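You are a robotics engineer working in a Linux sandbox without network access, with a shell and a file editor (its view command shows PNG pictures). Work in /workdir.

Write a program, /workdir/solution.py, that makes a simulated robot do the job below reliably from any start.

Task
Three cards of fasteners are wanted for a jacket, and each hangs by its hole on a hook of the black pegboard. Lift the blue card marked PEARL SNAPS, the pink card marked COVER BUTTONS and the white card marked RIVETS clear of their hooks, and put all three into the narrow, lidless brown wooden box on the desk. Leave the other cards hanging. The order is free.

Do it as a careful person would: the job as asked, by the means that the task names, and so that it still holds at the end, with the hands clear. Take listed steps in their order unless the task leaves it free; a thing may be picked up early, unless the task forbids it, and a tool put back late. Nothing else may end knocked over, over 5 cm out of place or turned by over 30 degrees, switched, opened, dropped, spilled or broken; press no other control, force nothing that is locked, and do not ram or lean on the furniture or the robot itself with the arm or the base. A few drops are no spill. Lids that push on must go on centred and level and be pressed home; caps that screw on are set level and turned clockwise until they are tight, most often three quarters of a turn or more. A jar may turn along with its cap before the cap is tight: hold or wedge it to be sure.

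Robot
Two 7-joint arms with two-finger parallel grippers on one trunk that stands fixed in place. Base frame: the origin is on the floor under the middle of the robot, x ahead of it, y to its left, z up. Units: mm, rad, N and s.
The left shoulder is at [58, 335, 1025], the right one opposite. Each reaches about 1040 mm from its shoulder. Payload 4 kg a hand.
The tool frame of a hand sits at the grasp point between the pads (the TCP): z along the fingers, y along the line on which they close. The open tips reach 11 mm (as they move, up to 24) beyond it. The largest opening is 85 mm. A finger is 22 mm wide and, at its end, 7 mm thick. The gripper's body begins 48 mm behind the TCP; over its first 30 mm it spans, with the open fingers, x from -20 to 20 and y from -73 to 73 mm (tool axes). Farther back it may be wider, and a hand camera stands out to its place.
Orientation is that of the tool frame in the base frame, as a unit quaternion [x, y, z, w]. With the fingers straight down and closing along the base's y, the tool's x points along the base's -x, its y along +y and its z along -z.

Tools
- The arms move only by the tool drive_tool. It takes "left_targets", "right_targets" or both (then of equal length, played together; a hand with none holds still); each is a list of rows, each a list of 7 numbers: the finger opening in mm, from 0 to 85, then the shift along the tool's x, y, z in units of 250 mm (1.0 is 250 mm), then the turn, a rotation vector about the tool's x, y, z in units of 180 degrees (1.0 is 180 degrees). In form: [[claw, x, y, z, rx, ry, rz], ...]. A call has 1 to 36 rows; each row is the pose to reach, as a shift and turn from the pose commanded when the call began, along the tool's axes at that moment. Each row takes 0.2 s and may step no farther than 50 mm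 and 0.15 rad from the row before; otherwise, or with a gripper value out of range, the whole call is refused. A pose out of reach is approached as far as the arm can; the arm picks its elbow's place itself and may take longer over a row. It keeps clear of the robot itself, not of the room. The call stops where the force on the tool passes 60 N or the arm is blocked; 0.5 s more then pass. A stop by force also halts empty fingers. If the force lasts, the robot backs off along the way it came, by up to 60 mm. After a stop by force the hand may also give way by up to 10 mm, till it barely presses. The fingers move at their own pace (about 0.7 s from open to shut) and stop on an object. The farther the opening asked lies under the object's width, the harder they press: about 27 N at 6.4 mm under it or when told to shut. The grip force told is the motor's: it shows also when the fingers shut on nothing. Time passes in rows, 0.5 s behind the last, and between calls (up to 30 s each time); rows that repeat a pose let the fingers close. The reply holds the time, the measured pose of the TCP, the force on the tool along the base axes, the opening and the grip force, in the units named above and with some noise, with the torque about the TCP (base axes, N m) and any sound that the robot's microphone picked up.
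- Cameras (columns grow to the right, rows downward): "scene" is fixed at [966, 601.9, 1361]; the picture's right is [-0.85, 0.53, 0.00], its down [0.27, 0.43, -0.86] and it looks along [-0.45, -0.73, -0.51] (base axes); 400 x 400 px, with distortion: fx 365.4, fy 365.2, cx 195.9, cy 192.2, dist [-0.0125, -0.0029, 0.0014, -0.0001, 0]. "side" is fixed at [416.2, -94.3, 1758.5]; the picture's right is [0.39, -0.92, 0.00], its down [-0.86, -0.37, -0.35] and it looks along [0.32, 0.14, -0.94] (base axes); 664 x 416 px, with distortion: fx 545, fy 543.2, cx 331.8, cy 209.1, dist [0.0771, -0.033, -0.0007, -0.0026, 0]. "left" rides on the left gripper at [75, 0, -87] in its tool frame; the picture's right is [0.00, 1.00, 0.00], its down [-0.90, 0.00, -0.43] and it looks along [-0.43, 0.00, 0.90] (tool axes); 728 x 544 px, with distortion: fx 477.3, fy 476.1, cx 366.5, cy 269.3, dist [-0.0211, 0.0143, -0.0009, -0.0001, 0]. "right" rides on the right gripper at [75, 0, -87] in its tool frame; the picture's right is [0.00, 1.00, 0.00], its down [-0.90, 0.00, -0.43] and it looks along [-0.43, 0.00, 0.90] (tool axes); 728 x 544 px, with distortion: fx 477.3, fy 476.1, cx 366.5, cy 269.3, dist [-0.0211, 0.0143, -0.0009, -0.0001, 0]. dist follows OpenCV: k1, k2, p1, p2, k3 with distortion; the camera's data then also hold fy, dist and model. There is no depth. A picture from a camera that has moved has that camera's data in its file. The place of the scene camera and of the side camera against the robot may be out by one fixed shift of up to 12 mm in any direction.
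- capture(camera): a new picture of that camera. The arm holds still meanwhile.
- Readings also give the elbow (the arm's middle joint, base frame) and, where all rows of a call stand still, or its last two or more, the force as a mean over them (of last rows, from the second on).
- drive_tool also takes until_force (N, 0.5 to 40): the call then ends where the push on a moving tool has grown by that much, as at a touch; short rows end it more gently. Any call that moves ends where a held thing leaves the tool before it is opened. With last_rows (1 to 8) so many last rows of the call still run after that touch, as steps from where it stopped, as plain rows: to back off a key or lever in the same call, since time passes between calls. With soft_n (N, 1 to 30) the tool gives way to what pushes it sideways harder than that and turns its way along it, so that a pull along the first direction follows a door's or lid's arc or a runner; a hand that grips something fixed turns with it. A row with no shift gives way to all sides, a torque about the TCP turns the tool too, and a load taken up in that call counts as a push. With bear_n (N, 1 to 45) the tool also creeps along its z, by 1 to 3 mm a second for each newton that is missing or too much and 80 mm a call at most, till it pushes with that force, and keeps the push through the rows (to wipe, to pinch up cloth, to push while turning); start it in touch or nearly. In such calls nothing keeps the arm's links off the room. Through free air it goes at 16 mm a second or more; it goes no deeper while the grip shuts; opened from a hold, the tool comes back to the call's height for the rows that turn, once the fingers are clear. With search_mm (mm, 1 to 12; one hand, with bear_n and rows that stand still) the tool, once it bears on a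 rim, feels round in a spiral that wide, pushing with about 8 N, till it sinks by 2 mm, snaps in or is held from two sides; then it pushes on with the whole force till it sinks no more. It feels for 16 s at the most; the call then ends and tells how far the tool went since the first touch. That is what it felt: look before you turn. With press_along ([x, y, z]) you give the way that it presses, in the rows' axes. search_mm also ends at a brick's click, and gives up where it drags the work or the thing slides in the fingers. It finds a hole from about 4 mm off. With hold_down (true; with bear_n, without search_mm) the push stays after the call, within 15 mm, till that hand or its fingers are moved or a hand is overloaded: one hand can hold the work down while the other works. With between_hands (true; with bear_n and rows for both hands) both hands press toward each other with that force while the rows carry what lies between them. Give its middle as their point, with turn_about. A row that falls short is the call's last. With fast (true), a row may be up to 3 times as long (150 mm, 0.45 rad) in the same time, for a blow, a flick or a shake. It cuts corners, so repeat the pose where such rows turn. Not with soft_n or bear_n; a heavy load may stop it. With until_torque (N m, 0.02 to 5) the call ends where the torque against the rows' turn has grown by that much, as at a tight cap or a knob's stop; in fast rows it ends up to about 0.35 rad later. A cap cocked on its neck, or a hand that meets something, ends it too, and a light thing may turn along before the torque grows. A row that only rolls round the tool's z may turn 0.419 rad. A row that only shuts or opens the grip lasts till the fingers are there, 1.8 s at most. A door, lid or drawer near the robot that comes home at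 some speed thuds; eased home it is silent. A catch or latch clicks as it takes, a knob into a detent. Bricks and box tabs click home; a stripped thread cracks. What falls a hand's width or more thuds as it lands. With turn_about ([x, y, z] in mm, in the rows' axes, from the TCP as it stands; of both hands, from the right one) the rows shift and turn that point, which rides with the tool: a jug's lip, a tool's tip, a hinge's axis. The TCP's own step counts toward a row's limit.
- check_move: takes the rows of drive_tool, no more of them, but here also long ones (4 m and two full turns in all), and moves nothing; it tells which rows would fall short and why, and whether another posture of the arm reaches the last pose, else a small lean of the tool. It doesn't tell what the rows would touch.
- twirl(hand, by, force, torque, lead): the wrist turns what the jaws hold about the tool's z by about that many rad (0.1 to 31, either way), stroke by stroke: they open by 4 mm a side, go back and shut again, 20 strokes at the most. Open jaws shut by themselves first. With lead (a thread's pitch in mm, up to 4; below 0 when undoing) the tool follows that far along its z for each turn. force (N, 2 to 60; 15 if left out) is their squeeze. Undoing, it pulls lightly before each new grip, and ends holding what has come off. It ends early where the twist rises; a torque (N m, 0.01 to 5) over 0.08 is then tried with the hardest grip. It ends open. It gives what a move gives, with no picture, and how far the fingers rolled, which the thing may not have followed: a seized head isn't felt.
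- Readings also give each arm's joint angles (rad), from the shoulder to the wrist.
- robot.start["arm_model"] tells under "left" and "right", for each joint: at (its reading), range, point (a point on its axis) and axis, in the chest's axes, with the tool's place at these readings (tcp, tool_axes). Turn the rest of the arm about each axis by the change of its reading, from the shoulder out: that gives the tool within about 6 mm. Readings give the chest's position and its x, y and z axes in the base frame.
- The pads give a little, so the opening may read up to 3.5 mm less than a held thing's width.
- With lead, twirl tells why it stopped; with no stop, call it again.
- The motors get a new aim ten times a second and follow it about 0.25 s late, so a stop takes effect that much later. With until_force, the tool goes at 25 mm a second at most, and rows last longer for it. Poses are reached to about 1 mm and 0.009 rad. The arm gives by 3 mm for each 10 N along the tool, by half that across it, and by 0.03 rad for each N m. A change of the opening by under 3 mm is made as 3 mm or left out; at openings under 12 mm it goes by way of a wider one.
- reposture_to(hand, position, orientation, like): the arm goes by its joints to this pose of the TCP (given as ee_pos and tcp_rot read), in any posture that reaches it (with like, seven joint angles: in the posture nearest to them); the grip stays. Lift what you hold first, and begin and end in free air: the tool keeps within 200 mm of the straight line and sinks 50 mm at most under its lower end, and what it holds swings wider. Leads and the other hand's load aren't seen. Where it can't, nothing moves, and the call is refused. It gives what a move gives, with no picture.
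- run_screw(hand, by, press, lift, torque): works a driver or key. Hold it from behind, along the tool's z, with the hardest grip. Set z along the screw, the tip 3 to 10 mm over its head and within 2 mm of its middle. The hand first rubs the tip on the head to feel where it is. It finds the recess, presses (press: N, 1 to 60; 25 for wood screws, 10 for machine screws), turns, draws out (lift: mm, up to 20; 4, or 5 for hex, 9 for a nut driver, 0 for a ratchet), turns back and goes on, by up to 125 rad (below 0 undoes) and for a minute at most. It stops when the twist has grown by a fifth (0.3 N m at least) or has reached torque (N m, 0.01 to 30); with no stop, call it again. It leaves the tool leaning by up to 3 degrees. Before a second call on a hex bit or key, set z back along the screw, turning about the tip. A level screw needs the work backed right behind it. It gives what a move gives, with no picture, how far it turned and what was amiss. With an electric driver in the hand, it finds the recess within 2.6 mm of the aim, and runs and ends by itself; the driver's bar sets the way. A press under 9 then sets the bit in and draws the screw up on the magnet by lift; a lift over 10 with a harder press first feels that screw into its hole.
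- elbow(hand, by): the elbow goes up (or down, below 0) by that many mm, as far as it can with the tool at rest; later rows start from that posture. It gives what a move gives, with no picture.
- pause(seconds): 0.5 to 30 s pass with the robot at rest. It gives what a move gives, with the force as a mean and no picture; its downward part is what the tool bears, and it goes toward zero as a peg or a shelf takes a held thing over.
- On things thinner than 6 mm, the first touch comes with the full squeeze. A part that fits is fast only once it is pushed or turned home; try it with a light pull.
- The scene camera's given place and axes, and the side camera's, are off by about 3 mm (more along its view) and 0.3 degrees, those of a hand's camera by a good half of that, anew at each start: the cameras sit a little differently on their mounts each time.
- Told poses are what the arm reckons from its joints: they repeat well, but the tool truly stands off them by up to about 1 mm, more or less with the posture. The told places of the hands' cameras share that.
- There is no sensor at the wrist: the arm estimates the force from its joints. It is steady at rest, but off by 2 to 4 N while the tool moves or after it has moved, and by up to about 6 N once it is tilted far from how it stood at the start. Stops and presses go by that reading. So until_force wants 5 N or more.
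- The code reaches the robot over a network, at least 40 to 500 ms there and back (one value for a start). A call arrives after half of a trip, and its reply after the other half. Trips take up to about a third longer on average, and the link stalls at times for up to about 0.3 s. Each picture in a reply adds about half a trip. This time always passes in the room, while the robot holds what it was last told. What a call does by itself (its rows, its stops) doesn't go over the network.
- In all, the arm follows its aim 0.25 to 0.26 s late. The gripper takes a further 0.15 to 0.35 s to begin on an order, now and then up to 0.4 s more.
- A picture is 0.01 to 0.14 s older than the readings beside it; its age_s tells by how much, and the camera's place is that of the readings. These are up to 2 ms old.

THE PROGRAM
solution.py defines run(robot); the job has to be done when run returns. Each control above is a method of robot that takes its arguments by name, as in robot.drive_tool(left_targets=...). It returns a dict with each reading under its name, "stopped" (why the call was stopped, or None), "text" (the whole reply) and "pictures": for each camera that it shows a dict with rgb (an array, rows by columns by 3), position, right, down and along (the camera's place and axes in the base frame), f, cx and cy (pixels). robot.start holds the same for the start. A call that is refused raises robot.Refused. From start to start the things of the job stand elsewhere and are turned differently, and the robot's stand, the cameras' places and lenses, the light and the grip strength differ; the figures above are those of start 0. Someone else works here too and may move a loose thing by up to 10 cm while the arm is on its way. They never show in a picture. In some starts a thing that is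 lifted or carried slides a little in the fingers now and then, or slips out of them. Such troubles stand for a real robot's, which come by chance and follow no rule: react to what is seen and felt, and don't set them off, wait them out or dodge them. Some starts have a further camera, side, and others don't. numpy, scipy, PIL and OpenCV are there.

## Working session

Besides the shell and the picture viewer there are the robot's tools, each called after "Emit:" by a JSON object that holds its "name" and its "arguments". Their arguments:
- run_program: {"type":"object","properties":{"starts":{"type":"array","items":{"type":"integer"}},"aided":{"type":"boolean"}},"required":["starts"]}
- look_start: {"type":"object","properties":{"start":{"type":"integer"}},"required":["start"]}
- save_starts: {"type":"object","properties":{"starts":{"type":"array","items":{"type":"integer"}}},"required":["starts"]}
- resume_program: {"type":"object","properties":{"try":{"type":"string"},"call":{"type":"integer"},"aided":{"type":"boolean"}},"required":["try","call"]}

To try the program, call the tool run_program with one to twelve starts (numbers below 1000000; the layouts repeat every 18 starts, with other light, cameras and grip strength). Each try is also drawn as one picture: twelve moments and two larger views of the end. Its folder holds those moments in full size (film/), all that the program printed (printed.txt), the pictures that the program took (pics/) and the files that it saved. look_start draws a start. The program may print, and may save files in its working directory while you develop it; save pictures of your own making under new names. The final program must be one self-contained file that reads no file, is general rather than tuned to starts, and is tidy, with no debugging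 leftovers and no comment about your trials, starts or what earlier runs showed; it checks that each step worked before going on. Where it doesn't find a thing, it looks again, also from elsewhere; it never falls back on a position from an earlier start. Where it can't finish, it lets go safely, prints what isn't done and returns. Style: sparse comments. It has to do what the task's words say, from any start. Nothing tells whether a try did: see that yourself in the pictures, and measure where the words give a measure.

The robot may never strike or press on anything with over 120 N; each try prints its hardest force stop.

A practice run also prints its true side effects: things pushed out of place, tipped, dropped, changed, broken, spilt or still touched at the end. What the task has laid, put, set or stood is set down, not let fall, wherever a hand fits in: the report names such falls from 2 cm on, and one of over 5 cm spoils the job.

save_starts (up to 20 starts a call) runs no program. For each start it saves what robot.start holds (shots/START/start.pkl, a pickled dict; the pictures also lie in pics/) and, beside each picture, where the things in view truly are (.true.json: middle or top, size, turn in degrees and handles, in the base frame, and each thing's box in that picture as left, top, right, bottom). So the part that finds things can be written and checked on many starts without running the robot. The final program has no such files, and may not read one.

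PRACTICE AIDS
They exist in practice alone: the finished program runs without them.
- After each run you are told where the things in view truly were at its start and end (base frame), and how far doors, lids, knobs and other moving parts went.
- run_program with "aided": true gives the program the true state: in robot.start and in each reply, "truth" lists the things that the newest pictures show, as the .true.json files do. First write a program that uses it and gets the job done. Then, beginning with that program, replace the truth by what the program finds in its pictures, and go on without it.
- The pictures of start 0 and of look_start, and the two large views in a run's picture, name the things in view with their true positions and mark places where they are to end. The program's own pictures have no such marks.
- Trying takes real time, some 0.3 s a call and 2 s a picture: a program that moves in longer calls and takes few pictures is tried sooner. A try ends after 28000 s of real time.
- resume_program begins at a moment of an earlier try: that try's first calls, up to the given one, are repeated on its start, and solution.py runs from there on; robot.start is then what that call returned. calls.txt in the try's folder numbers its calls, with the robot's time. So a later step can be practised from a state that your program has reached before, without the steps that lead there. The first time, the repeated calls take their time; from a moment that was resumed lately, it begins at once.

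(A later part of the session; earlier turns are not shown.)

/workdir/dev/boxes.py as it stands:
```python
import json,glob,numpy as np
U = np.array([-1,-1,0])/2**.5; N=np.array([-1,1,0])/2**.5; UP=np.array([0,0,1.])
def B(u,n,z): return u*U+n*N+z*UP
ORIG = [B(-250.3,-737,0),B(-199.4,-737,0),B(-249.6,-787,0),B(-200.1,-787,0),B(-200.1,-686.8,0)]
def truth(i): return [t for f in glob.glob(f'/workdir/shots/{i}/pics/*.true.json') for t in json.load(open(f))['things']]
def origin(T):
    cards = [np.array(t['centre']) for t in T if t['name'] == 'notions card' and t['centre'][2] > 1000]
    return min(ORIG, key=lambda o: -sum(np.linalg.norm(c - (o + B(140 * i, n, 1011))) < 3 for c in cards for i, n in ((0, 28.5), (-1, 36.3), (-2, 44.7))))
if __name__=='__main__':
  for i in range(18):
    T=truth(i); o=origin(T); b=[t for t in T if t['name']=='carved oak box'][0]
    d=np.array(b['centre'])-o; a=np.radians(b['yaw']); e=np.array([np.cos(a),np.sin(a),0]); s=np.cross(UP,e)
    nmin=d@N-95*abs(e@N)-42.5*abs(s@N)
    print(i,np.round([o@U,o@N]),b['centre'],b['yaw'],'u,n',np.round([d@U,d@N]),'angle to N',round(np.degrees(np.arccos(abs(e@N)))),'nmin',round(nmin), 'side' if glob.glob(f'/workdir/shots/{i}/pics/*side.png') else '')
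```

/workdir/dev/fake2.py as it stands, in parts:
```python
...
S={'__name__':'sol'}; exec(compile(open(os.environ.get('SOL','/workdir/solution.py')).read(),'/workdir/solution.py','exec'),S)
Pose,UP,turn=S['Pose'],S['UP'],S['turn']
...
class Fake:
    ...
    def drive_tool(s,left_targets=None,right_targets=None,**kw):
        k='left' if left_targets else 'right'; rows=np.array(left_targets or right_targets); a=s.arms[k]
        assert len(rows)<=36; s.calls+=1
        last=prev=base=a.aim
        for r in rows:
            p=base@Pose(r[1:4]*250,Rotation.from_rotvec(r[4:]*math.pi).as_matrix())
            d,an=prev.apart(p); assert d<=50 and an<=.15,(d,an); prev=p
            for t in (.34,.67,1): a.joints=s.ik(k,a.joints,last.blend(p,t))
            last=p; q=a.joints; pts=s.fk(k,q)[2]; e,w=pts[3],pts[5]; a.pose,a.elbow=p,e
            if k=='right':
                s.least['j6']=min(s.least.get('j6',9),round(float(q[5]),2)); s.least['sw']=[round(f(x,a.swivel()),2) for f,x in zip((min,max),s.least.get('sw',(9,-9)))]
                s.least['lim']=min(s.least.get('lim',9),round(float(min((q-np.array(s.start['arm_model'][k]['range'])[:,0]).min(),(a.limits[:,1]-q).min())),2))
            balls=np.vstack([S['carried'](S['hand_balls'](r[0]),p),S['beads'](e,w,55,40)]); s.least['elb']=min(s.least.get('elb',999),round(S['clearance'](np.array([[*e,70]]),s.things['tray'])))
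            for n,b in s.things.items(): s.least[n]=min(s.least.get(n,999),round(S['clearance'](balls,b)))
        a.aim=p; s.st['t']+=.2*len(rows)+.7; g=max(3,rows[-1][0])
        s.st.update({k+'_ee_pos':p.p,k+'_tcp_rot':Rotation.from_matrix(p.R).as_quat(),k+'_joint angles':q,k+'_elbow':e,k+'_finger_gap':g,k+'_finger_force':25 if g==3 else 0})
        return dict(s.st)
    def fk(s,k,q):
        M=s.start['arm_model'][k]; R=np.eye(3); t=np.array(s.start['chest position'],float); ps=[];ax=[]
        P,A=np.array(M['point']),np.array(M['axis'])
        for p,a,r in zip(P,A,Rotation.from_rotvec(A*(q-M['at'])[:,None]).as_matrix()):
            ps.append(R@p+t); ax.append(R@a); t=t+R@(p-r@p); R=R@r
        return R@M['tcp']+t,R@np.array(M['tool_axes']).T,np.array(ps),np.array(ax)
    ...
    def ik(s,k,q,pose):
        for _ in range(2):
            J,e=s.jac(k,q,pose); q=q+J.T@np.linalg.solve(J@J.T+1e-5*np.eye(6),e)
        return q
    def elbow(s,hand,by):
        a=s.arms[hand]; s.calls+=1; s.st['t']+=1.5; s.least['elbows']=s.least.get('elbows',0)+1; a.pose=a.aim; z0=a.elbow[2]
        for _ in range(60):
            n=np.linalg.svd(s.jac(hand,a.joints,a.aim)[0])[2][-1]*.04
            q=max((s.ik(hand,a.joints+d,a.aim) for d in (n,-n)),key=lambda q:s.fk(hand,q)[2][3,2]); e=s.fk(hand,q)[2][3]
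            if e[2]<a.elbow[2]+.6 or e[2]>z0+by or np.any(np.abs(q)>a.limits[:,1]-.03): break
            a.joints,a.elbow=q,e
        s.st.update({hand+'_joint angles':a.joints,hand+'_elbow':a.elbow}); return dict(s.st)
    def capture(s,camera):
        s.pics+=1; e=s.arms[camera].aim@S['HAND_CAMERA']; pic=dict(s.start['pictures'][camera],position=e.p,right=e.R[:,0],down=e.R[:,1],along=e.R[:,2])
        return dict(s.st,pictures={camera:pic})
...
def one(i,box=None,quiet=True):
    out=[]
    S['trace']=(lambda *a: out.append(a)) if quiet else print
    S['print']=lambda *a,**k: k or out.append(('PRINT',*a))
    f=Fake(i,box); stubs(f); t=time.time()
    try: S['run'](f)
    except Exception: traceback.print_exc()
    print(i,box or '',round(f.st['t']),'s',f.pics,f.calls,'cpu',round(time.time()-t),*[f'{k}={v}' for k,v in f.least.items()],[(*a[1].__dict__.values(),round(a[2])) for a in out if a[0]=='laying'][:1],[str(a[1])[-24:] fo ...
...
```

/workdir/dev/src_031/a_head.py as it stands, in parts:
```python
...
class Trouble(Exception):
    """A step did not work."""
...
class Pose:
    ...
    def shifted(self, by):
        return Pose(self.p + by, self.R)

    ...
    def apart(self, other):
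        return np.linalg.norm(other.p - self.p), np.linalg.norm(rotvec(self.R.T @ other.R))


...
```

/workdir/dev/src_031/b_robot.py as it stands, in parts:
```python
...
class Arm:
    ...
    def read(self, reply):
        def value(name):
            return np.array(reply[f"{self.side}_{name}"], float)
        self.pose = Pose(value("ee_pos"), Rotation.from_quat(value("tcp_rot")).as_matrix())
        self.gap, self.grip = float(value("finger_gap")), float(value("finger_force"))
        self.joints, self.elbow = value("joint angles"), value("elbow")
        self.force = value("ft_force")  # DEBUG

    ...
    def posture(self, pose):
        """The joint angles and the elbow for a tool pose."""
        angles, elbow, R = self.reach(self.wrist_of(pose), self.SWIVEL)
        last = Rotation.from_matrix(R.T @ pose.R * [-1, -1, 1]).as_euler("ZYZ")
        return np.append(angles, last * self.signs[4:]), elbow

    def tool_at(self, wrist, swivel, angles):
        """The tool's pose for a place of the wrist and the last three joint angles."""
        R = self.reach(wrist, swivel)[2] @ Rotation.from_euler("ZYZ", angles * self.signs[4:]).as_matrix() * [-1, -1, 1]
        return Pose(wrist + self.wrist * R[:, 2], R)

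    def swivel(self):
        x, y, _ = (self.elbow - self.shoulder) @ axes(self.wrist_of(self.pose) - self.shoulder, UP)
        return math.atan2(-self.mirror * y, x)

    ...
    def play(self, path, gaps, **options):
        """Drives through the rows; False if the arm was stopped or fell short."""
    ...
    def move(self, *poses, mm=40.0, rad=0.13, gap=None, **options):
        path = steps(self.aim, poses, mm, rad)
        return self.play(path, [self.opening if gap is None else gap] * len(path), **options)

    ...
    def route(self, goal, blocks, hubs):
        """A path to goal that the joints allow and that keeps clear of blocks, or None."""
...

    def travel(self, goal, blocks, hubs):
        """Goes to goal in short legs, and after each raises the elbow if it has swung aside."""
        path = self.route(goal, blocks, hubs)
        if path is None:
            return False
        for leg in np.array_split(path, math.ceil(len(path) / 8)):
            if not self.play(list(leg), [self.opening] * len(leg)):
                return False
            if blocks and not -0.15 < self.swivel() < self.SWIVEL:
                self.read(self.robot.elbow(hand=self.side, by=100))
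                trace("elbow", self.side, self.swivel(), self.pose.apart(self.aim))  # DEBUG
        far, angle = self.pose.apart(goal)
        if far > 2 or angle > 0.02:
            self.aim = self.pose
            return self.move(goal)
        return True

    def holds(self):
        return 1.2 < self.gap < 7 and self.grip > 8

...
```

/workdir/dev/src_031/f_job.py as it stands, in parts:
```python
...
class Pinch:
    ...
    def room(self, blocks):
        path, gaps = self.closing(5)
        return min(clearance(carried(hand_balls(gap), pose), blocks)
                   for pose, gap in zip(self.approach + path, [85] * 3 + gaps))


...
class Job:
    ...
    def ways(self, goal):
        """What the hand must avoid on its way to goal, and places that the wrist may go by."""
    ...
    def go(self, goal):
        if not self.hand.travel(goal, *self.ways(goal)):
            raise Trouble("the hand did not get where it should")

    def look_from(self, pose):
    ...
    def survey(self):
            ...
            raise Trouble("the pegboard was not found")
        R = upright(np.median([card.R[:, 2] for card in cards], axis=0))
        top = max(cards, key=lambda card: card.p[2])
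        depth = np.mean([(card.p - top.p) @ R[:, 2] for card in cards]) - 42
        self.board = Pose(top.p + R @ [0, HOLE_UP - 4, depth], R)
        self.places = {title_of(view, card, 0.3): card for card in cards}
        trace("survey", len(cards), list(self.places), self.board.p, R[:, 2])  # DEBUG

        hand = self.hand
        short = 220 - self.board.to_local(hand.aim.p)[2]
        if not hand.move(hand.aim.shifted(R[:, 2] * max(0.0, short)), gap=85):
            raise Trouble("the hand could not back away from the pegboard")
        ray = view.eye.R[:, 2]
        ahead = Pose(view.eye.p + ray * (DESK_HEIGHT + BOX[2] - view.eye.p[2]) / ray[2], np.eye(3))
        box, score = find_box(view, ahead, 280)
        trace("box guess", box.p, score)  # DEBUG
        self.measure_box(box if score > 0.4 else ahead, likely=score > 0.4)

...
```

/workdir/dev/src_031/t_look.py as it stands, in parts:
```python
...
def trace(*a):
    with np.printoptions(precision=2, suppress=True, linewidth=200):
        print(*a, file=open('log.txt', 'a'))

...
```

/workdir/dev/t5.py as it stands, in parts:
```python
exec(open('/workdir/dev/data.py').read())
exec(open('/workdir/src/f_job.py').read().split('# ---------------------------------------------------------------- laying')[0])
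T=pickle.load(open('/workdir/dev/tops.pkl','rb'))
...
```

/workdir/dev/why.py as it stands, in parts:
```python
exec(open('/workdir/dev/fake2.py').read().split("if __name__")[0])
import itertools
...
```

```bash
cd /workdir/dev; for s in 4019 4077; do python3 - $s <<'E' | grep -E "^(right|elbow)" | head -22 | cut -c1-150
import sys; sys.argv=['x',sys.argv[1]]
import fake2,numpy as np
np.set_printoptions(precision=2)
fake2.one(int(sys.argv[1]),None,False)
E
echo; done
```

```text
right 8.5 [ 203.43 -466.03 1176.1 ] off 0.0 0.000 [-2.03  0.67 -2.41  1.65  0.47  1.99  2.84] sw 1.29 [0. 0. 0.] 85.0 0.0 
right 10.8 [ 355.92 -315.38 1108.07] off 0.0 0.000 [-2.19  0.31 -2.4   1.87  0.19  1.23  2.  ] sw 0.34 [0. 0. 0.] 85.0 0.0 
elbow right 0.2765682278782758 (np.float64(0.0), np.float64(2.003517774921329e-16))
right 14.600000000000001 [ 450.07 -171.64 1060.97] off 0.0 0.000 [-2.36  0.   -2.6   1.91 -0.16  0.82  1.16] sw -0.06 [0. 0. 0.] 85.0 0.0 
right 16.700000000000003 [ 547.11  -65.34 1038.95] off 0.0 0.000 [-2.27 -0.26 -2.6   1.82 -0.43  0.49  0.43] sw -0.20 [0. 0. 0.] 85.0 0.0 
elbow right -0.20072848254275252 (np.float64(1.4210854715202004e-14), np.float64(2.7362201510414175e-16))
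right 19.1 [ 547.11  -65.34 1038.95] off 0.0 0.000 [-2.27 -0.26 -2.6   1.82 -0.43  0.49  0.43] sw -0.20 [0. 0. 0.] 85.0 0.0 
right 21.400000000000002 [ 378.28 -144.32  944.12] off 0.0 0.000 [-2.12 -0.24 -2.62  1.99  0.03  0.83  0.66] sw -0.18 [0. 0. 0.] 85.0 0.0 
elbow right -0.17817532260650334 (np.float64(2.0691316789454157e-13), np.float64(3.53671815432047e-16))
right 25.000000000000004 [ 356.63 -259.22  963.43] off 0.0 0.000 [-1.93 -0.26 -2.62  2.13  0.61  1.02  0.77] sw -0.18 [0. 0. 0.] 85.0 0.0 
elbow right -0.18328980013182636 (np.float64(1.9691137908567693e-13), np.float64(3.8380452385478495e-16))
right 28.600000000000005 [ 449.1  -220.25 1062.2 ] off 0.0 0.000 [-1.72 -0.35 -2.61  2.22  1.31  1.12  0.69] sw -0.21 [0. 0. 0.] 85.0 0.0 
elbow right -0.19070911058339504 (np.float64(1.6077746776921858e-13), np.float64(1.7075230859263398e-16))
right 31.800000000000004 [ 490.08 -297.01 1054.99] off 0.0 0.000 [-2.06  0.04 -2.46  2.41  1.83  0.56  0.93] sw -0.02 [0. 0. 0.] 85.0 0.0 
right 33.1 [ 525.27 -232.63 1002.98] off 0.0 0.000 [-2.05 -0.29 -2.52  2.32  1.92  0.54  0.56] sw -0.21 [0. 0. 0.] 85.0 0.0 
elbow right -0.20331750018286993 (np.float64(2.7847474288855413e-13), np.float64(1.9323776268420538e-16))
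right 36.300000000000004 [ 557.09 -306.88  992.98] off 0.0 0.000 [-2.41 -0.29 -2.58  2.36  2.48  0.48  0.22] sw -0.20 [0. 0. 0.] 85.0 0.0 
right 38.400000000000006 [ 591.58 -311.57  992.98] off 0.0 0.000 [-2.73 -0.3  -2.76  2.32  2.96  0.46 -0.01] sw -0.14 [0. 0. 0.] 85.0 0.0 
right 42.900000000000006 [ 570.43 -318.28  999.95] off 0.0 0.000 [-2.84 -0.23 -2.81  2.39  3.13  0.47 -0.08] sw -0.11 [0. 0. 0.] 9.0 0.0 
right 43.800000000000004 [ 570.43 -318.28  999.95] off 0.0 0.000 [-2.84 -0.23 -2.81  2.39  3.13  0.47 -0.08] sw -0.11 [0. 0. 0.] 3.0 25.0 
right 46.7 [ 542.36 -290.21 1003.45] off 0.0 0.000 [-2.66 -0.18 -2.77  2.44  2.88  0.48  0.08] sw -0.11 [0. 0. 0.] 3.0 25.0 
right 48.0 [ 522.56 -227.99 1003.45] off 0.0 0.000 [-2.36 -0.19 -2.75  2.42  2.39  0.52  0.35] sw -0.12 [0. 0. 0.] 3.0 25.0 

right 8.100000000000001 [ 510.1 -186.6 1042.5] off 0.0 0.000 [-0.13  0.49 -0.72  1.35  0.32  1.42  2.56] sw 0.41 [0. 0. 0.] 85.0 0.0 
right 10.400000000000002 [ 541.54 -160.46 1028.34] off 0.0 0.000 [-0.    0.39 -0.51  1.51  0.26  1.08  1.65] sw 0.25 [0. 0. 0.] 85.0 0.0 
right 12.700000000000003 [ 566.04 -124.52 1028.56] off 0.0 0.000 [ 0.18  0.31 -0.3   1.66  0.2   0.75  0.71] sw 0.13 [0. 0. 0.] 85.0 0.0 
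right 14.800000000000002 [ 573.55  -79.38 1038.95] off 0.0 0.000 [ 0.36  0.26 -0.12  1.78  0.08  0.46 -0.07] sw 0.06 [0. 0. 0.] 85.0 0.0 
right 15.700000000000003 [ 573.55  -79.38 1038.95] off 0.0 0.000 [ 0.36  0.26 -0.12  1.78  0.08  0.46 -0.07] sw 0.06 [0. 0. 0.] 85.0 0.0 
right 17.800000000000004 [ 477.84 -179.96  961.73] off 0.0 0.000 [ 0.42  0.25 -0.13  1.96  0.47  0.72  0.26] sw 0.06 [0. 0. 0.] 85.0 0.0 
right 19.900000000000006 [ 466.93 -287.02  977.29] off 0.0 0.000 [ 0.53  0.25 -0.1   2.11  0.99  0.94  0.48] sw 0.05 [0. 0. 0.] 85.0 0.0 
right 22.000000000000007 [ 519.95 -291.1  1062.2 ] off 0.0 0.000 [ 0.66  0.29 -0.09  2.26  1.58  1.18  0.63] sw 0.05 [0. 0. 0.] 85.0 0.0 
right 23.500000000000007 [ 560.93 -367.86 1054.99] off 0.0 0.000 [0.19 0.06 0.11 2.31 2.27 0.33 0.67] sw 0.01 [0. 0. 0.] 85.0 0.0 
right 24.800000000000008 [ 596.12 -303.48 1002.98] off 0.0 0.000 [0.35 0.29 0.03 2.25 2.13 0.57 0.59] sw 0.01 [0. 0. 0.] 85.0 0.0 
right 26.500000000000007 [ 627.94 -377.73  992.98] off 0.0 0.000 [0.07 0.35 0.01 2.22 2.53 0.49 0.37] sw 0.02 [0. 0. 0.] 85.0 0.0 
right 28.60000000000001 [ 662.44 -382.42  992.98] off 0.0 0.000 [-0.18  0.4  -0.15  2.13  2.88  0.41  0.24] sw 0.08 [0. 0. 0.] 85.0 0.0 
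right 33.10000000000001 [ 641.29 -389.14  999.95] off 0.0 0.000 [-0.34  0.36 -0.26  2.18  3.06  0.4   0.16] sw 0.12 [0. 0. 0.] 9.0 0.0 
right 34.00000000000001 [ 641.29 -389.14  999.95] off 0.0 0.000 [-0.34  0.36 -0.26  2.18  3.06  0.4   0.16] sw 0.12 [0. 0. 0.] 3.0 25.0 
right 36.900000000000006 [ 613.22 -361.06 1003.45] off 0.0 0.000 [-0.23  0.29 -0.23  2.26  2.95  0.43  0.2 ] sw 0.09 [0. 0. 0.] 3.0 25.0 
right 38.2 [ 593.42 -298.84 1003.45] off 0.0 0.000 [ 0.05  0.26 -0.15  2.31  2.6   0.49  0.38] sw 0.06 [0. 0. 0.] 3.0 25.0 
right 40.300000000000004 [ 681.93  -30.07 1028.5 ] off 0.0 0.000 [ 0.63  0.55 -0.1   1.68  1.56  0.62  1.21] sw 0.08 [0. 0. 0.] 3.0 25.0 
right 42.400000000000006 [ 711.96  -44.97 1014.65] off 0.0 0.000 [ 0.66  0.67 -0.07  1.47  1.32  0.79  0.61] sw 0.07 [0. 0. 0.] 3.0 25.0 
right 44.50000000000001 [721.39 -56.61 989.7 ] off 0.0 0.000 [ 0.7   0.79 -0.02  1.24  1.06  0.98  0.02] sw 0.04 [0. 0. 0.] 3.0 25.0 
right 46.400000000000006 [714.45 -50.46 959.3 ] off 0.0 0.000 [ 0.72  0.92  0.03  0.99  0.83  1.17 -0.49] sw 0.01 [0. 0. 0.] 3.0 25.0 
right 48.300000000000004 [701.42 -20.52 924.47] off 0.0 0.000 [ 0.73  1.07  0.07  0.67  0.6   1.39 -1.02] sw -0.01 [0. 0. 0.] 3.0 25.0 
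right 53.00000000000001 [698.33 -30.04 838.47] off 0.0 0.000 [ 0.74  1.13  0.09  0.83  0.61  1.21 -1.14] sw -0.04 [0. 0. 0.] 3.0 25.0 
```

```bash
cd /workdir; python3 - <<'E'
p='src/b_robot.py'
s=open(p).read()
old=s[s.index('    def travel(self, goal, blocks, hubs):'):s.index('    def holds(self):')]
new='''    def raise_elbow(self):
        if not -0.15 < self.swivel() < self.SWIVEL:
            self.read(self.robot.elbow(hand=self.side, by=300))
            trace("elbow", self.side, self.swivel(), self.joints, self.pose.apart(self.aim))  # DEBUG

    def untwist(self):
        """In free air, turns the shoulder back if it stands half round, where its first joint runs out of range."""
        self.raise_elbow()
        if abs(self.joints[0]) > 1.4:
            self.read(self.robot.reposture_to(hand=self.side, position=self.aim.p.tolist(),
                                              orientation=Rotation.from_matrix(self.aim.R).as_quat().tolist(),
                                              like=self.posture(self.aim)[0].tolist()))
            trace("untwisted", self.side, self.swivel(), self.joints, self.posture(self.aim)[0], self.pose.apart(self.aim))  # DEBUG
            self.aim = self.pose

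    def travel(self, goal, blocks, hubs):
        """Goes to goal in short legs, and after each raises the elbow if it has swung aside."""
        path = self.route(goal, blocks, hubs)
        if path is None:
            return False
        for leg in np.array_split(path, math.ceil(len(path) / 8)):
            if not self.play(list(leg), [self.opening] * len(leg)):
                return False
            if blocks:
                self.raise_elbow()
        far, angle = self.pose.apart(goal)
        if far > 2 or angle > 0.02:
            self.aim = self.pose
            return self.move(goal)
        return True

'''
s=s.replace(old,new); open(p,'w').write(s)
p='src/f_job.py'
s=open(p).read()
s=s.replace('''            raise Trouble("the hand could not back away from the pegboard")
''','''            raise Trouble("the hand could not back away from the pegboard")
        hand.untwist()
''')
open(p,'w').write(s)

p='dev/fake2.py'
s=open(p).read()
s=s.replace('''    def capture(s,camera):''','''    def reposture_to(s,hand,position,orientation,like):
        a=s.arms[hand]; s.calls+=1; s.st['t']+=10; goal=Pose(np.array(position),Rotation.from_quat(orientation).as_matrix()); q1=np.array(like)
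        for _ in range(5): q1=s.ik(hand,q1,goal)
        ex=[];room=[]
        for t in np.linspace(0,1,30):
            p,R,pts,_=s.fk(hand,a.joints+(q1-a.joints)*t); ex.append(p-goal.p)
            balls=np.vstack([S['carried'](S['hand_balls'](85),Pose(p,R)),S['beads'](pts[3],pts[5],55,40)]); room.append(S['clearance'](balls,s.things['board']+s.things['tray']))
        s.least['REPOST']=(round(np.linalg.norm(ex,axis=1).max()),round(np.min(ex,0)[2]),round(min(room)))
        a.joints,a.aim,a.pose,a.elbow=q1,goal,goal,pts[3]
        s.st.update({hand+'_joint angles':q1,hand+'_elbow':a.elbow,hand+'_ee_pos':goal.p,hand+'_tcp_rot':orientation}); return dict(s.st)
    def capture(s,camera):''')
s=s.replace("""s.least['lim']=min(s.least.get('lim',9),round(float(min((q-np.array(s.start['arm_model'][k]['range'])[:,0]).min(),(a.limits[:,1]-q).min())),2))""",
"""sl=np.minimum(q-np.array(s.start['arm_model'][k]['range'])[:,0],a.limits[:,1]-q); s.least['lim']=min(s.least.get('lim',(9,0)),(round(float(sl.min()),2),int(sl.argmin())+1)); s.least['j1']=max(s.least.get('j1',0),round(abs(float(q[0])),2))""")
open(p,'w').write(s)
E
python3 build.py; cd dev; (timeout 560 python3 fake2.py q 4019 4069 4034 4077 > f1.txt 2>&1 & timeout 560 python3 fake2.py q 2008 2026 4042 331 > f2.txt 2>&1 & wait); cat f1.txt f2.txt | cut -c1-260
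```

```text
4019  173 s 24 84 cpu 6 elb=130 sew=101 mach=88 board=8 tray=9 nb=7 j6=0.22 sw=[-0.22, 1.29] lim=(0.04, 6) j1=2.03 elbows=5 REPOST=(81, -66, 4) [(1, 1, 20, 0, 0, 36)] ['ee cards are in the box.']
4069  175 s 24 91 cpu 5 elb=154 sew=112 mach=90 board=8 tray=9 nb=7 j6=0.29 sw=[-0.1, 0.75] lim=(0.13, 5) j1=0.79 elbows=8 [(-1, -1, 20, 0, 0, 34)] ['ee cards are in the box.']
4034  149 s 24 79 cpu 8 elb=159 sew=95 mach=104 board=8 tray=9 nb=7 j6=0.11 sw=[-0.57, 0.3] lim=(0.2, 7) j1=0.83 elbows=3 [(-1, 1, 20, 0, 0, 51)] ['ee cards are in the box.']
4077  161 s 24 86 cpu 5 elb=172 sew=19 mach=59 board=8 tray=9 nb=7 j6=0.22 sw=[-0.22, 0.41] lim=(-0.15, 5) j1=0.9 elbows=6 [(1, -1, 20, 0, 0, 39)] ['ee cards are in the box.']
2008  161 s 24 82 cpu 6 elb=137 sew=116 mach=83 board=8 tray=9 nb=7 j6=0.27 sw=[0.02, 0.85] lim=(0.16, 4) j1=2.04 elbows=5 REPOST=(13, -12, 139) [(-1, 1, 32, 7, 0, 102)] ['ee cards are in the box.']
2026  149 s 24 79 cpu 6 elb=148 sew=116 mach=84 board=8 tray=9 nb=7 j6=0.27 sw=[0.02, 0.89] lim=(0.15, 4) j1=0.93 elbows=4 [(-1, 1, 32, 7, 0, 102)] ['ee cards are in the box.']
4042  162 s 24 82 cpu 6 elb=138 sew=116 mach=83 board=8 tray=9 nb=7 j6=0.27 sw=[0.02, 0.84] lim=(0.16, 4) j1=2.05 elbows=5 REPOST=(14, -13, 139) [(-1, 1, 32, 7, 0, 102)] ['ee cards are in the box.']
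331  191 s 24 100 cpu 9 elb=136 sew=117 mach=88 board=8 tray=9 nb=7 j6=0.37 sw=[-0.29, 0.31] lim=(0.09, 4) j1=1.3 elbows=13 [(1, 1, 26, -7, 0, 58)] ['ee cards are in the box.']
```

```bash
cd /workdir; python3 - <<'E'
p='src/b_robot.py'
s=open(p).read()
old=s[s.index('    def raise_elbow(self):'):s.index('    def holds(self):')]
new='''    def travel(self, goal, blocks, hubs):
        """Goes to goal in short legs, and after each raises the elbow if it has swung aside."""
        path = self.route(goal, blocks, hubs)
        if path is None:
            return False
        for leg in np.array_split(path, math.ceil(len(path) / 8)):
            if not self.play(list(leg), [self.opening] * len(leg)):
                return False
            if blocks and not -0.15 < self.swivel() < self.SWIVEL:
                self.read(self.robot.elbow(hand=self.side, by=100))
                trace("elbow", self.side, self.swivel(), self.joints, self.pose.apart(self.aim))  # DEBUG
        far, angle = self.pose.apart(goal)
        if far > 2 or angle > 0.02:
            self.aim = self.pose
            return self.move(goal)
        return True

    def twisted(self):
        """Whether the shoulder stands half round, where its first joint soon runs out of range."""
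        return abs(self.joints[0]) > 1.6

    def rest(self):
        """A pose before the trunk with the upper arm nearly upright, so that the shoulder can turn in place."""
        ahead = turn(UP, -35 * self.mirror) @ [self.fore + 40, 0, self.upper]
        return self.tool_at(self.shoulder + ahead, 0, np.array([0, math.pi / 2, 0]))

    def untwist(self):
        self.read(self.robot.reposture_to(hand=self.side, position=self.aim.p.tolist(),
                                          orientation=Rotation.from_matrix(self.aim.R).as_quat().tolist(),
                                          like=self.posture(self.aim)[0].tolist()))
        trace("untwisted", self.side, self.swivel(), self.joints, self.posture(self.aim)[0], self.pose.apart(self.aim))  # DEBUG
        self.aim = self.pose

'''
s=s.replace(old,new); open(p,'w').write(s)
p='src/f_job.py'
s=open(p).read()
s=s.replace('''        if not hand.move(hand.aim.shifted(R[:, 2] * max(0.0, short)), gap=85):
            raise Trouble("the hand could not back away from the pegboard")
        hand.untwist()
''','''        hand.move(hand.aim.shifted(R[:, 2] * max(0.0, short)), gap=85)
''')
s=s.replace('''        if not self.hand.travel(goal, *self.ways(goal)):
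            raise Trouble("the hand did not get where it should")
''','''        hand = self.hand
        if hand.twisted() and hand.travel(hand.rest(), *self.ways(hand.rest())):
            hand.untwist()
        if not hand.travel(goal, *self.ways(goal)):
            raise Trouble("the hand did not get where it should")
''')
open(p,'w').write(s)
E
python3 build.py; cd dev; (timeout 560 python3 fake2.py q 4019 4069 4034 4077 > f1.txt 2>&1 & timeout 560 python3 fake2.py q 2008 2026 4042 331 > f2.txt 2>&1 & wait); cat f1.txt f2.txt | cut -c1-260
```

```text
4019  179 s 24 89 cpu 7 elb=130 sew=101 mach=88 board=8 tray=9 nb=7 j6=0.3 sw=[-0.11, 1.29] lim=(0.04, 6) j1=2.38 elbows=10 REPOST=(53, 0, 189) [(1, 1, 20, 0, 0, 36)] ['ee cards are in the box.']
4069  175 s 24 91 cpu 11 elb=154 sew=112 mach=90 board=8 tray=9 nb=7 j6=0.29 sw=[-0.07, 0.75] lim=(0.15, 4) j1=0.8 elbows=8 [(-1, -1, 20, 0, 0, 34)] ['ee cards are in the box.']
4034  149 s 24 79 cpu 5 elb=164 sew=95 mach=104 board=8 tray=9 nb=7 j6=0.11 sw=[-0.57, 0.28] lim=(0.21, 5) j1=0.87 elbows=3 [(-1, 1, 20, 0, 0, 51)] ['ee cards are in the box.']
4077  157 s 24 83 cpu 8 elb=173 sew=19 mach=59 board=8 tray=9 nb=7 j6=0.22 sw=[-0.04, 0.41] lim=(-0.01, 5) j1=0.74 elbows=3 [(1, -1, 20, 0, 0, 39)] ['ee cards are in the box.']
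2008  164 s 24 83 cpu 7 elb=139 sew=116 mach=83 board=8 tray=9 nb=7 j6=0.26 sw=[-0.57, 0.85] lim=(0.16, 4) j1=2.04 elbows=6 REPOST=(35, -34, 240) [(-1, 1, 32, 7, 0, 102)] ['ee cards are in the box.']
2026  146 s 24 77 cpu 12 elb=139 sew=116 mach=83 board=8 tray=9 nb=7 j6=0.26 sw=[0.02, 0.89] lim=(0.15, 4) j1=0.93 elbows=2 [(-1, 1, 32, 7, 0, 102)] ['ee cards are in the box.']
4042  164 s 24 83 cpu 8 elb=136 sew=116 mach=83 board=8 tray=9 nb=7 j6=0.27 sw=[-0.62, 0.84] lim=(0.16, 4) j1=2.05 elbows=6 REPOST=(35, -35, 239) [(-1, 1, 32, 7, 0, 102)] ['ee cards are in the box.']
331  191 s 24 100 cpu 8 elb=136 sew=117 mach=88 board=8 tray=9 nb=7 j6=0.37 sw=[-0.29, 0.31] lim=(0.09, 4) j1=1.3 elbows=13 [(1, 1, 26, -7, 0, 58)] ['ee cards are in the box.']
```

```bash
cd /workdir; cp solution.py dev/sol_dbg.py; cd dev; (SOL=/workdir/dev/sol_dbg.py nohup python3 fake2.py q $(ls ../shots | sort -n) > all1.txt 2>&1 &) ; echo started
```

```text
started
```

Emit:
{"name": "run_program", "arguments": {"starts": [2008,4019,4034,4077], "aided": true}}

```text
start 2008: the program ran to its end; ended at 198 s after 111 calls; force stops 0; side effects: none; picture: runs/040_start2008/film.png
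truly, at the start (base frame, mm): notions card middle [642.0, -360.0, 1011.0], turned -135.0 degrees; carved oak box middle [788.0, -125.0, 793.0], turned 45.0 degrees; notions card middle [736.0, -255.0, 1011.0], turned -135.0 degrees; notions card middle [829.0, -150.0, 1012.0], turned -135.0 degrees; paint bottle middle [549.0, -436.0, 1195.0], turned -131.0 degrees; paint bottle middle [517.0, -467.0, 1189.0], turned -124.0 degrees; paint bottle middle [581.0, -404.0, 1187.0], turned -125.0 degrees; notions card middle [532.0, -447.0, 1012.0], turned -135.0 degrees; paint bottle middle [641.0, -344.0, 1179.0], turned -118.0 degrees; paint bottle middle [672.0, -312.0, 1186.0], turned -131.0 degrees; notions card middle [439.0, -552.0, 1011.0], turned -135.0 degrees; sewing box lid middle [481.0, 255.0, 872.0], turned to -0.0 degrees (shut 0.0, open 100.0); paint bottle middle [704.0, -280.0, 1186.0], turned -143.0 degrees; sewing machine handwheel middle [594.0, 282.0, 950.0], turned to 0.0 degrees (shut 0.0, open 360.0); paint bottle middle [736.0, -248.0, 1183.0], turned -139.0 degrees; notions card middle [543.0, -459.0, 851.0], turned -135.0 degrees
truly, at the end (base frame, mm): notions card middle [790.0, -123.0, 785.0], turned 135.0 degrees; carved oak box middle [788.0, -125.0, 793.0], turned 45.0 degrees; notions card middle [787.0, -127.0, 789.0], turned 135.0 degrees; notions card middle [787.0, -127.0, 792.0], turned 135.0 degrees; paint bottle middle [736.0, -248.0, 1183.0], turned -139.0 degrees; paint bottle middle [768.0, -216.0, 1183.0], turned -122.0 degrees; paint bottle middle [704.0, -280.0, 1186.0], turned -143.0 degrees; paint bottle middle [800.0, -185.0, 1183.0], turned -154.0 degrees; paint bottle middle [672.0, -312.0, 1186.0], turned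 -131.0 degrees; sewing machine handwheel middle [594.0, 282.0, 950.0], turned to 0.0 degrees (shut 0.0, open 360.0); paint bottle middle [641.0, -344.0, 1179.0], turned -118.0 degrees; notions card middle [939.0, -63.0, 1011.0], turned -135.0 degrees; paint bottle middle [581.0, -404.0, 1187.0], turned -125.0 degrees; notions card middle [532.0, -447.0, 1012.0], turned -135.0 degrees; sewing box lid middle [481.0, 255.0, 872.0], turned to -0.0 degrees (shut 0.0, open 100.0); paint bottle middle [549.0, -436.0, 1195.0], turned -131.0 degrees
truly, parts that move: sewing box lid turns from 0 (shut) to 100 (open) degrees: -0 at the start, -0 to -0 on the way, -0 at the end; sewing machine handwheel turns from 0 (shut) to 360 (open) degrees: 0 at the start, 0 to 0 on the way, 0 at the end; sewing machine stitch dial turns from 0 (shut) to 120 (open) degrees: 0 at the start, 0 to 0 on the way, 0 at the end
All three cards are in the box.

start 4019: the program ran to its end; ended at 223 s after 116 calls; force stops 0; side effects: none; picture: runs/040_start4019/film.png
truly, at the start (base frame, mm): notions card middle [607.0, -324.0, 1011.0], turned -135.0 degrees; carved oak box middle [660.0, -4.0, 793.0], turned 157.0 degrees; notions card middle [700.0, -220.0, 1011.0], turned -135.0 degrees; notions card middle [794.0, -115.0, 1012.0], turned -135.0 degrees; notions card middle [310.0, -621.0, 1011.0], turned -135.0 degrees; notions card middle [403.0, -517.0, 1011.0], turned -135.0 degrees; paint bottle middle [482.0, -432.0, 1189.0], turned -124.0 degrees; sewing machine handwheel middle [558.0, 318.0, 950.0], turned to 0.0 degrees (shut 0.0, open 360.0); sewing box lid middle [445.0, 290.0, 872.0], turned to -0.0 degrees (shut 0.0, open 100.0); paint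 bottle middle [513.0, -400.0, 1195.0], turned -131.0 degrees; notions card middle [497.0, -412.0, 1012.0], turned -135.0 degrees; paint bottle middle [545.0, -368.0, 1187.0], turned -125.0 degrees; sunflower sewing box middle [445.0, 290.0, 810.0], turned 135.0 degrees; notions card middle [304.0, -616.0, 851.0], turned -135.0 degrees; notions card middle [398.0, -511.0, 852.0], turned -135.0 degrees; sewing machine stitch dial middle [550.0, 433.0, 860.0], turned to 0.0 degrees (shut 0.0, open 120.0)
truly, at the end (base frame, mm): notions card middle [658.0, -3.0, 785.0], turned -113.0 degrees; carved oak box middle [660.0, -4.0, 793.0], turned 157.0 degrees; notions card middle [660.0, -4.0, 789.0], turned -113.0 degrees; notions card middle [660.0, -4.0, 792.0], turned -113.0 degrees; paint bottle middle [701.0, -213.0, 1183.0], turned -139.0 degrees; paint bottle middle [669.0, -245.0, 1186.0], turned -143.0 degrees; paint bottle middle [733.0, -181.0, 1183.0], turned -122.0 degrees; paint bottle middle [637.0, -276.0, 1186.0], turned -131.0 degrees; paint bottle middle [764.0, -149.0, 1183.0], turned -154.0 degrees; paint bottle middle [605.0, -308.0, 1179.0], turned -118.0 degrees; paint bottle middle [545.0, -368.0, 1187.0], turned -125.0 degrees; sewing box lid middle [445.0, 290.0, 872.0], turned to -0.0 degrees (shut 0.0, open 100.0); notions card middle [497.0, -412.0, 1012.0], turned -135.0 degrees; notions card middle [904.0, -27.0, 1011.0], turned -135.0 degrees; sewing machine middle [704.0, 463.0, 898.0], turned -135.0 degrees; paint bottle middle [513.0, -400.0, 1195.0], turned -131.0 degrees
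truly, parts that move: sewing machine handwheel turns from 0 (shut) to 360 (open) degrees: 0 at the start, 0 to 0 on the way, 0 at the end; sewing box lid turns from 0 (shut) to 100 (open) degrees: -0 at the start, -0 to -0 on the way, -0 at the end; sewing machine stitch dial turns from 0 (shut) to 120 (open) degrees: 0 at the start, 0 to 0 on the way, 0 at the end
All three cards are in the box.

start 4034: the program ran to its end; ended at 189 s after 104 calls; force stops 0; side effects: none; picture: runs/040_start4034/film.png
truly, at the start (base frame, mm): notions card middle [713.0, -360.0, 1011.0], turned -135.0 degrees; carved oak box middle [826.0, -74.0, 793.0], turned 49.0 degrees; notions card middle [806.0, -255.0, 1011.0], turned -135.0 degrees; notions card middle [900.0, -150.0, 1012.0], turned -135.0 degrees; notions card middle [603.0, -447.0, 1012.0], turned -135.0 degrees; paint bottle middle [588.0, -467.0, 1189.0], turned -124.0 degrees; paint bottle middle [619.0, -436.0, 1195.0], turned -131.0 degrees; paint bottle middle [651.0, -404.0, 1187.0], turned -125.0 degrees; notions card middle [510.0, -552.0, 1011.0], turned -135.0 degrees; paint bottle middle [711.0, -344.0, 1179.0], turned -118.0 degrees; sewing box lid middle [552.0, 255.0, 872.0], turned to -0.0 degrees (shut 0.0, open 100.0); notions card middle [614.0, -459.0, 851.0], turned -135.0 degrees; paint bottle middle [743.0, -312.0, 1186.0], turned -131.0 degrees; sewing machine handwheel middle [664.0, 282.0, 950.0], turned to 0.0 degrees (shut 0.0, open 360.0); notions card middle [504.0, -546.0, 852.0], turned -135.0 degrees; paint bottle middle [775.0, -280.0, 1186.0], turned -143.0 degrees
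truly, at the end (base frame, mm): notions card middle [828.0, -71.0, 785.0], turned 139.0 degrees; carved oak box middle [826.0, -74.0, 793.0], turned 49.0 degrees; notions card middle [827.0, -72.0, 789.0], turned 139.0 degrees; notions card middle [828.0, -72.0, 792.0], turned 139.0 degrees; paint bottle middle [839.0, -216.0, 1183.0], turned -122.0 degrees; paint bottle middle [807.0, -248.0, 1183.0], turned -139.0 degrees; paint bottle middle [870.0, -185.0, 1183.0], turned -154.0 degrees; paint bottle middle [775.0, -280.0, 1186.0], turned -143.0 degrees; paint bottle middle [743.0, -312.0, 1186.0], turned -131.0 degrees; sewing machine handwheel middle [664.0, 282.0, 950.0], turned to 0.0 degrees (shut 0.0, open 360.0); paint bottle middle [711.0, -344.0, 1179.0], turned -118.0 degrees; notions card middle [1010.0, -63.0, 1011.0], turned -135.0 degrees; sewing box lid middle [552.0, 255.0, 872.0], turned to -0.0 degrees (shut 0.0, open 100.0); paint bottle middle [651.0, -404.0, 1187.0], turned -125.0 degrees; notions card middle [603.0, -447.0, 1012.0], turned -135.0 degrees; sewing machine stitch dial middle [656.0, 398.0, 860.0], turned to 0.0 degrees (shut 0.0, open 120.0)
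truly, parts that move: sewing box lid turns from 0 (shut) to 100 (open) degrees: -0 at the start, -0 to -0 on the way, -0 at the end; sewing machine handwheel turns from 0 (shut) to 360 (open) degrees: 0 at the start, 0 to 0 on the way, 0 at the end; sewing machine stitch dial turns from 0 (shut) to 120 (open) degrees: 0 at the start, 0 to 0 on the way, 0 at the end
All three cards are in the box.

start 4077: the program ran to its end; ended at 205 s after 109 calls; force stops 0; side effects: none; picture: runs/040_start4077/film.png
truly, at the start (base frame, mm): notions card middle [678.0, -395.0, 1011.0], turned -135.0 degrees; carved oak box middle [689.0, -23.0, 793.0], turned 162.0 degrees; notions card middle [771.0, -290.0, 1011.0], turned -135.0 degrees; notions card middle [864.0, -185.0, 1012.0], turned -135.0 degrees; sewing machine handwheel middle [629.0, 247.0, 950.0], turned to 0.0 degrees (shut 0.0, open 360.0); sewing box lid middle [516.0, 219.0, 872.0], turned to -0.0 degrees (shut 0.0, open 100.0); sunflower sewing box middle [516.0, 219.0, 810.0], turned 135.0 degrees; sewing machine stitch dial middle [621.0, 362.0, 860.0], turned to 0.0 degrees (shut 0.0, open 120.0); paint bottle middle [676.0, -379.0, 1179.0], turned -118.0 degrees; paint bottle middle [708.0, -347.0, 1186.0], turned -131.0 degrees; paint bottle middle [740.0, -315.0, 1186.0], turned -143.0 degrees; notions card middle [567.0, -482.0, 1012.0], turned -135.0 degrees; paint bottle middle [616.0, -439.0, 1187.0], turned -125.0 degrees; paint bottle middle [771.0, -284.0, 1183.0], turned -139.0 degrees; sewing machine power switch middle [606.0, 363.0, 790.0], slid to 0.0 (shut 0.0, open 20.0); paint bottle middle [584.0, -471.0, 1195.0], turned -131.0 degrees
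truly, at the end (base frame, mm): notions card middle [690.0, -23.0, 785.0], turned -108.0 degrees; carved oak box middle [689.0, -23.0, 793.0], turned 162.0 degrees; notions card middle [690.0, -23.0, 789.0], turned -108.0 degrees; notions card middle [689.0, -23.0, 792.0], turned -108.0 degrees; sewing machine handwheel middle [629.0, 247.0, 950.0], turned to 0.0 degrees (shut 0.0, open 360.0); paint bottle middle [771.0, -284.0, 1183.0], turned -139.0 degrees; paint bottle middle [803.0, -252.0, 1183.0], turned -122.0 degrees; paint bottle middle [740.0, -315.0, 1186.0], turned -143.0 degrees; paint bottle middle [835.0, -220.0, 1183.0], turned -154.0 degrees; paint bottle middle [708.0, -347.0, 1186.0], turned -131.0 degrees; sewing box lid middle [516.0, 219.0, 872.0], turned to -0.0 degrees (shut 0.0, open 100.0); paint bottle middle [676.0, -379.0, 1179.0], turned -118.0 degrees; sewing machine middle [774.0, 392.0, 898.0], turned -135.0 degrees; sunflower sewing box middle [516.0, 219.0, 810.0], turned 135.0 degrees; paint bottle middle [616.0, -439.0, 1187.0], turned -125.0 degrees; notions card middle [975.0, -98.0, 1011.0], turned -135.0 degrees
truly, parts that move: sewing machine handwheel turns from 0 (shut) to 360 (open) degrees: 0 at the start, 0 to 0 on the way, 0 at the end; sewing box lid turns from 0 (shut) to 100 (open) degrees: -0 at the start, -0 to -0 on the way, -0 at the end; sewing machine stitch dial turns from 0 (shut) to 120 (open) degrees: 0 at the start, 0 to 0 on the way, 0 at the end; sewing machine power switch slides from 0 (shut) to 20 (open) mm: 0 at the start, 0 to 0 on the way, 0 at the end
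All three cards are in the box.
```

```bash
cd /workdir; for r in 2008 4019; do grep -E "^ *[0-9]+ (right|elbow|untw)" runs/040_start$r/log.txt | head -9 | sed -e "s/np.float64//g; s/  */ /g" | cut -c1-190; echo; done; cat > dev/limits.py <<'E'
import re,sys,numpy as np
for f in sys.argv[1:]:
    Q=[];off=[]
    for l in open(f):
        m=re.match(r' *\d+ right \S+ \[.*?\] off (\S+) (\S+) \[(.*?)\] sw (\S+)',l)
        if m: Q.append([*map(float,m[3].split()),float(m[4])]); off.append((float(m[1]),float(m[2])))
    Q=np.array(Q); print(f,'min',Q.min(0),'max',Q.max(0),'off',np.max(off,0))
E
python3 dev/limits.py runs/040_start*/log.txt; for r in 2008 4019 4034 4077; do grep -c trouble runs/040_start$r/log.txt; done; wc -l dev/all1.txt; grep -v "ee cards are in the box.'\]$" dev/all1.txt | head; python3 - <<'E'
import re
for l in open('/workdir/dev/all1.txt'):
    lim=re.search(r'lim=\((\S+), (\d)',l); j1=float(re.search(r'j1=(\S+)',l)[1]); d=dict(re.findall(r'(\w+)=(-?\d+) ',l))
    if float(lim[1])<0.03 or j1>1.25 or int(d['sew'])<10 or int(d['mach'])<15 or int(d['board'])<7 or int(d['tray'])<8 or 'REPOST' in l or l.count("'")>2: print(l.strip()[:190])
E
```

```text
 5 right 12.8 [ 368.4 -275.2 1139.7] off 0.1 0.000 [ 2.04 -0.51 1.2 1.59 0.48 1.73 2.33] sw 0.84 [-0.1 0.6 1.3] 85.1 0.0 
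 6 right 16.2 [ 359.4 -226.5 1138.8] off 0.4 0.003 [ 1.97 -0.2 1.41 1.58 0.2 1.61 1.74] sw 0.32 [-0.5 -0.3 1.8] 85.1 0.1 
 6 elbow right 0.21 [ 1.89 -0.14 1.41 1.58 0.14 1.6 1.83] ((0.19282453017896722), (0.004349953926073268))
 6 right 19.4 [ 352.5 -176.3 1137.7] off 0.5 0.006 [ 1.8 0.11 1.49 1.54 -0.11 1.6 1.15] sw -0.19 [0.3 0.3 1.7] 85.1 0.0 
 6 elbow right -0.19 [ 1.8 0.11 1.49 1.55 -0.11 1.6 1.15] ((0.3294049519988186), (0.003087503142712438))
 6 right 22.3 [ 351.7 -125.3 1135.7] off 0.5 0.007 [ 1.76 0.38 1.68 1.5 -0.38 1.68 0.48] sw -0.63 [-0.3 -0.4 0.4] 85.1 0.0 
 6 elbow right -0.22 [ 1.6 0.15 1.18 1.49 -0.14 1.59 0.18] ((0.36009365774366564), (0.0023456536663398948))
 7 untwisted right 0.28 [-0.23 0.21 -1.05 1.44 0.18 1.59 -0.2 ] [-0.3 0.18 -1.11 1.47 0.16 1.59 -0.19] ((0.4811491902800373), (0.0038602693656727863))
 7 right 33.2 [ 637.1 -140. 1039.4] off 0.7 0.003 [-0.09 0.41 -0.68 1.72 0.92 0.58 -0.81] sw 0.31 [ 1.6 -1.5 1.2] 85.1 0.1 

 8 right 16.1 [ 199. -465.7 1175.9] off 0.9 0.007 [-2.04 0.68 -2.43 1.66 0.47 1.99 2.84] sw 1.30 [-0.3 1.7 -0.6] 85.1 0.1 
 9 right 19.7 [ 265.5 -320.9 1158.4] off 0.4 0.004 [-2.3 0.3 -2.58 1.7 0.17 1.7 2.02] sw 0.28 [1. 1.5 1.4] 85.1 0.1 
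 9 elbow right 0.28 [-2.3 0.3 -2.57 1.7 0.17 1.7 2.03] ((0.20333946138237846), (0.004927794913445131))
 9 right 22.8 [ 299.3 -212.9 1146.5] off 0.3 0.005 [-2.29 0.08 -2.69 1.61 0.02 1.64 1.05] sw -0.01 [-0.8 2.8 -0.7] 85.1 0.0 
 9 right 24.9 [ 352.1 -125. 1135.7] off 0.7 0.004 [-2.16 -0.12 -2.64 1.46 -0.06 1.58 0.13] sw -0.15 [-1.6 1. -0.4] 85.1 0.2 
 9 untwisted right 0.29 [-0.26 0.21 -1.09 1.45 0.19 1.58 -0.21] [-0.3 0.18 -1.11 1.47 0.16 1.59 -0.19] ((0.520951029751851), (0.005439472579823595))
 9 right 32.6 [ 545.9 -62.3 1037.4] off 1.8 0.006 [-0.16 0.34 -0.87 1.81 0.64 0.54 -0.55] sw 0.33 [-3.5 2.4 1.4] 85.1 0.1 
 9 elbow right 0.23 [-0.02 0.29 -0.66 1.81 0.46 0.49 -0.39] ((1.322009054417954), (0.00405417212573686))
 11 right 36.9 [ 546.2 -62.3 1037.8] off 1.3 0.005 [-0.02 0.29 -0.66 1.81 0.46 0.49 -0.4 ] sw 0.23 [-2.6 1.6 0.9] 85.1 0.1 

runs/040_start2008/log.txt min [-0.51 -0.51 -0.68  1.08 -0.38  0.27 -0.81 -0.63] max [2.04 0.96 1.68 2.38 2.69 1.73 2.33 0.84] off [4.2   0.012]
runs/040_start4019/log.txt min [-2.3  -0.12 -2.69  1.26 -0.06  0.26 -2.21 -0.16] max [1.04 0.81 0.26 2.43 2.55 1.99 2.84 1.3 ] off [3.4   0.011]
runs/040_start4034/log.txt min [-0.19  0.14 -0.31  0.89 -0.43  0.05 -2.74 -0.56] max [0.91 1.04 1.22 2.21 2.82 1.46 1.71 0.27] off [2.1   0.008]
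runs/040_start4077/log.txt min [-0.61  0.06 -0.75  1.28 -0.1   0.19 -1.85 -0.12] max [0.9  0.83 0.21 2.32 2.89 1.42 2.56 0.41] off [2.    0.009]
0
0
0
0
193 dev/all1.txt
331  191 s 24 100 cpu 7 elb=136 sew=117 mach=88 board=8 tray=9 nb=7 j6=0.37 sw=[-0.29, 0.31] lim=(0.09, 4) j1=1.3 elbows=13 [(1, 1, 26, -7, 0, 58)] ['ee cards are in the box.']
2008  164 s 24 83 cpu 5 elb=139 sew=116 mach=83 board=8 tray=9 nb=7 j6=0.26 sw=[-0.57, 0.85] lim=(0.16, 4) j1=2.04 elbows=6 REPOST=(35, -34, 240) [(-1, 1, 32, 7, 0, 102)] ['ee cards are in t
4019  179 s 24 89 cpu 6 elb=130 sew=101 mach=88 board=8 tray=9 nb=7 j6=0.3 sw=[-0.11, 1.29] lim=(0.04, 6) j1=2.38 elbows=10 REPOST=(53, 0, 189) [(1, 1, 20, 0, 0, 36)] ['ee cards are in the b
4023  157 s 24 83 cpu 5 elb=179 sew=19 mach=74 board=8 tray=9 nb=7 j6=0.19 sw=[-0.09, 0.3] lim=(-0.04, 5) j1=0.76 elbows=3 [(1, -1, 20, 0, 0, 39)] ['ee cards are in the box.']
4042  164 s 24 83 cpu 5 elb=136 sew=116 mach=83 board=8 tray=9 nb=7 j6=0.27 sw=[-0.62, 0.84] lim=(0.16, 4) j1=2.05 elbows=6 REPOST=(35, -35, 239) [(-1, 1, 32, 7, 0, 102)] ['ee cards are in t
4077  157 s 24 83 cpu 5 elb=173 sew=19 mach=59 board=8 tray=9 nb=7 j6=0.22 sw=[-0.04, 0.41] lim=(-0.01, 5) j1=0.74 elbows=3 [(1, -1, 20, 0, 0, 39)] ['ee cards are in the box.']
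4095  156 s 24 83 cpu 5 elb=172 sew=19 mach=74 board=8 tray=9 nb=7 j6=0.22 sw=[-0.03, 0.33] lim=(-0.0, 5) j1=0.74 elbows=3 [(1, -1, 20, 0, 0, 39)] ['ee cards are in the box.']
```

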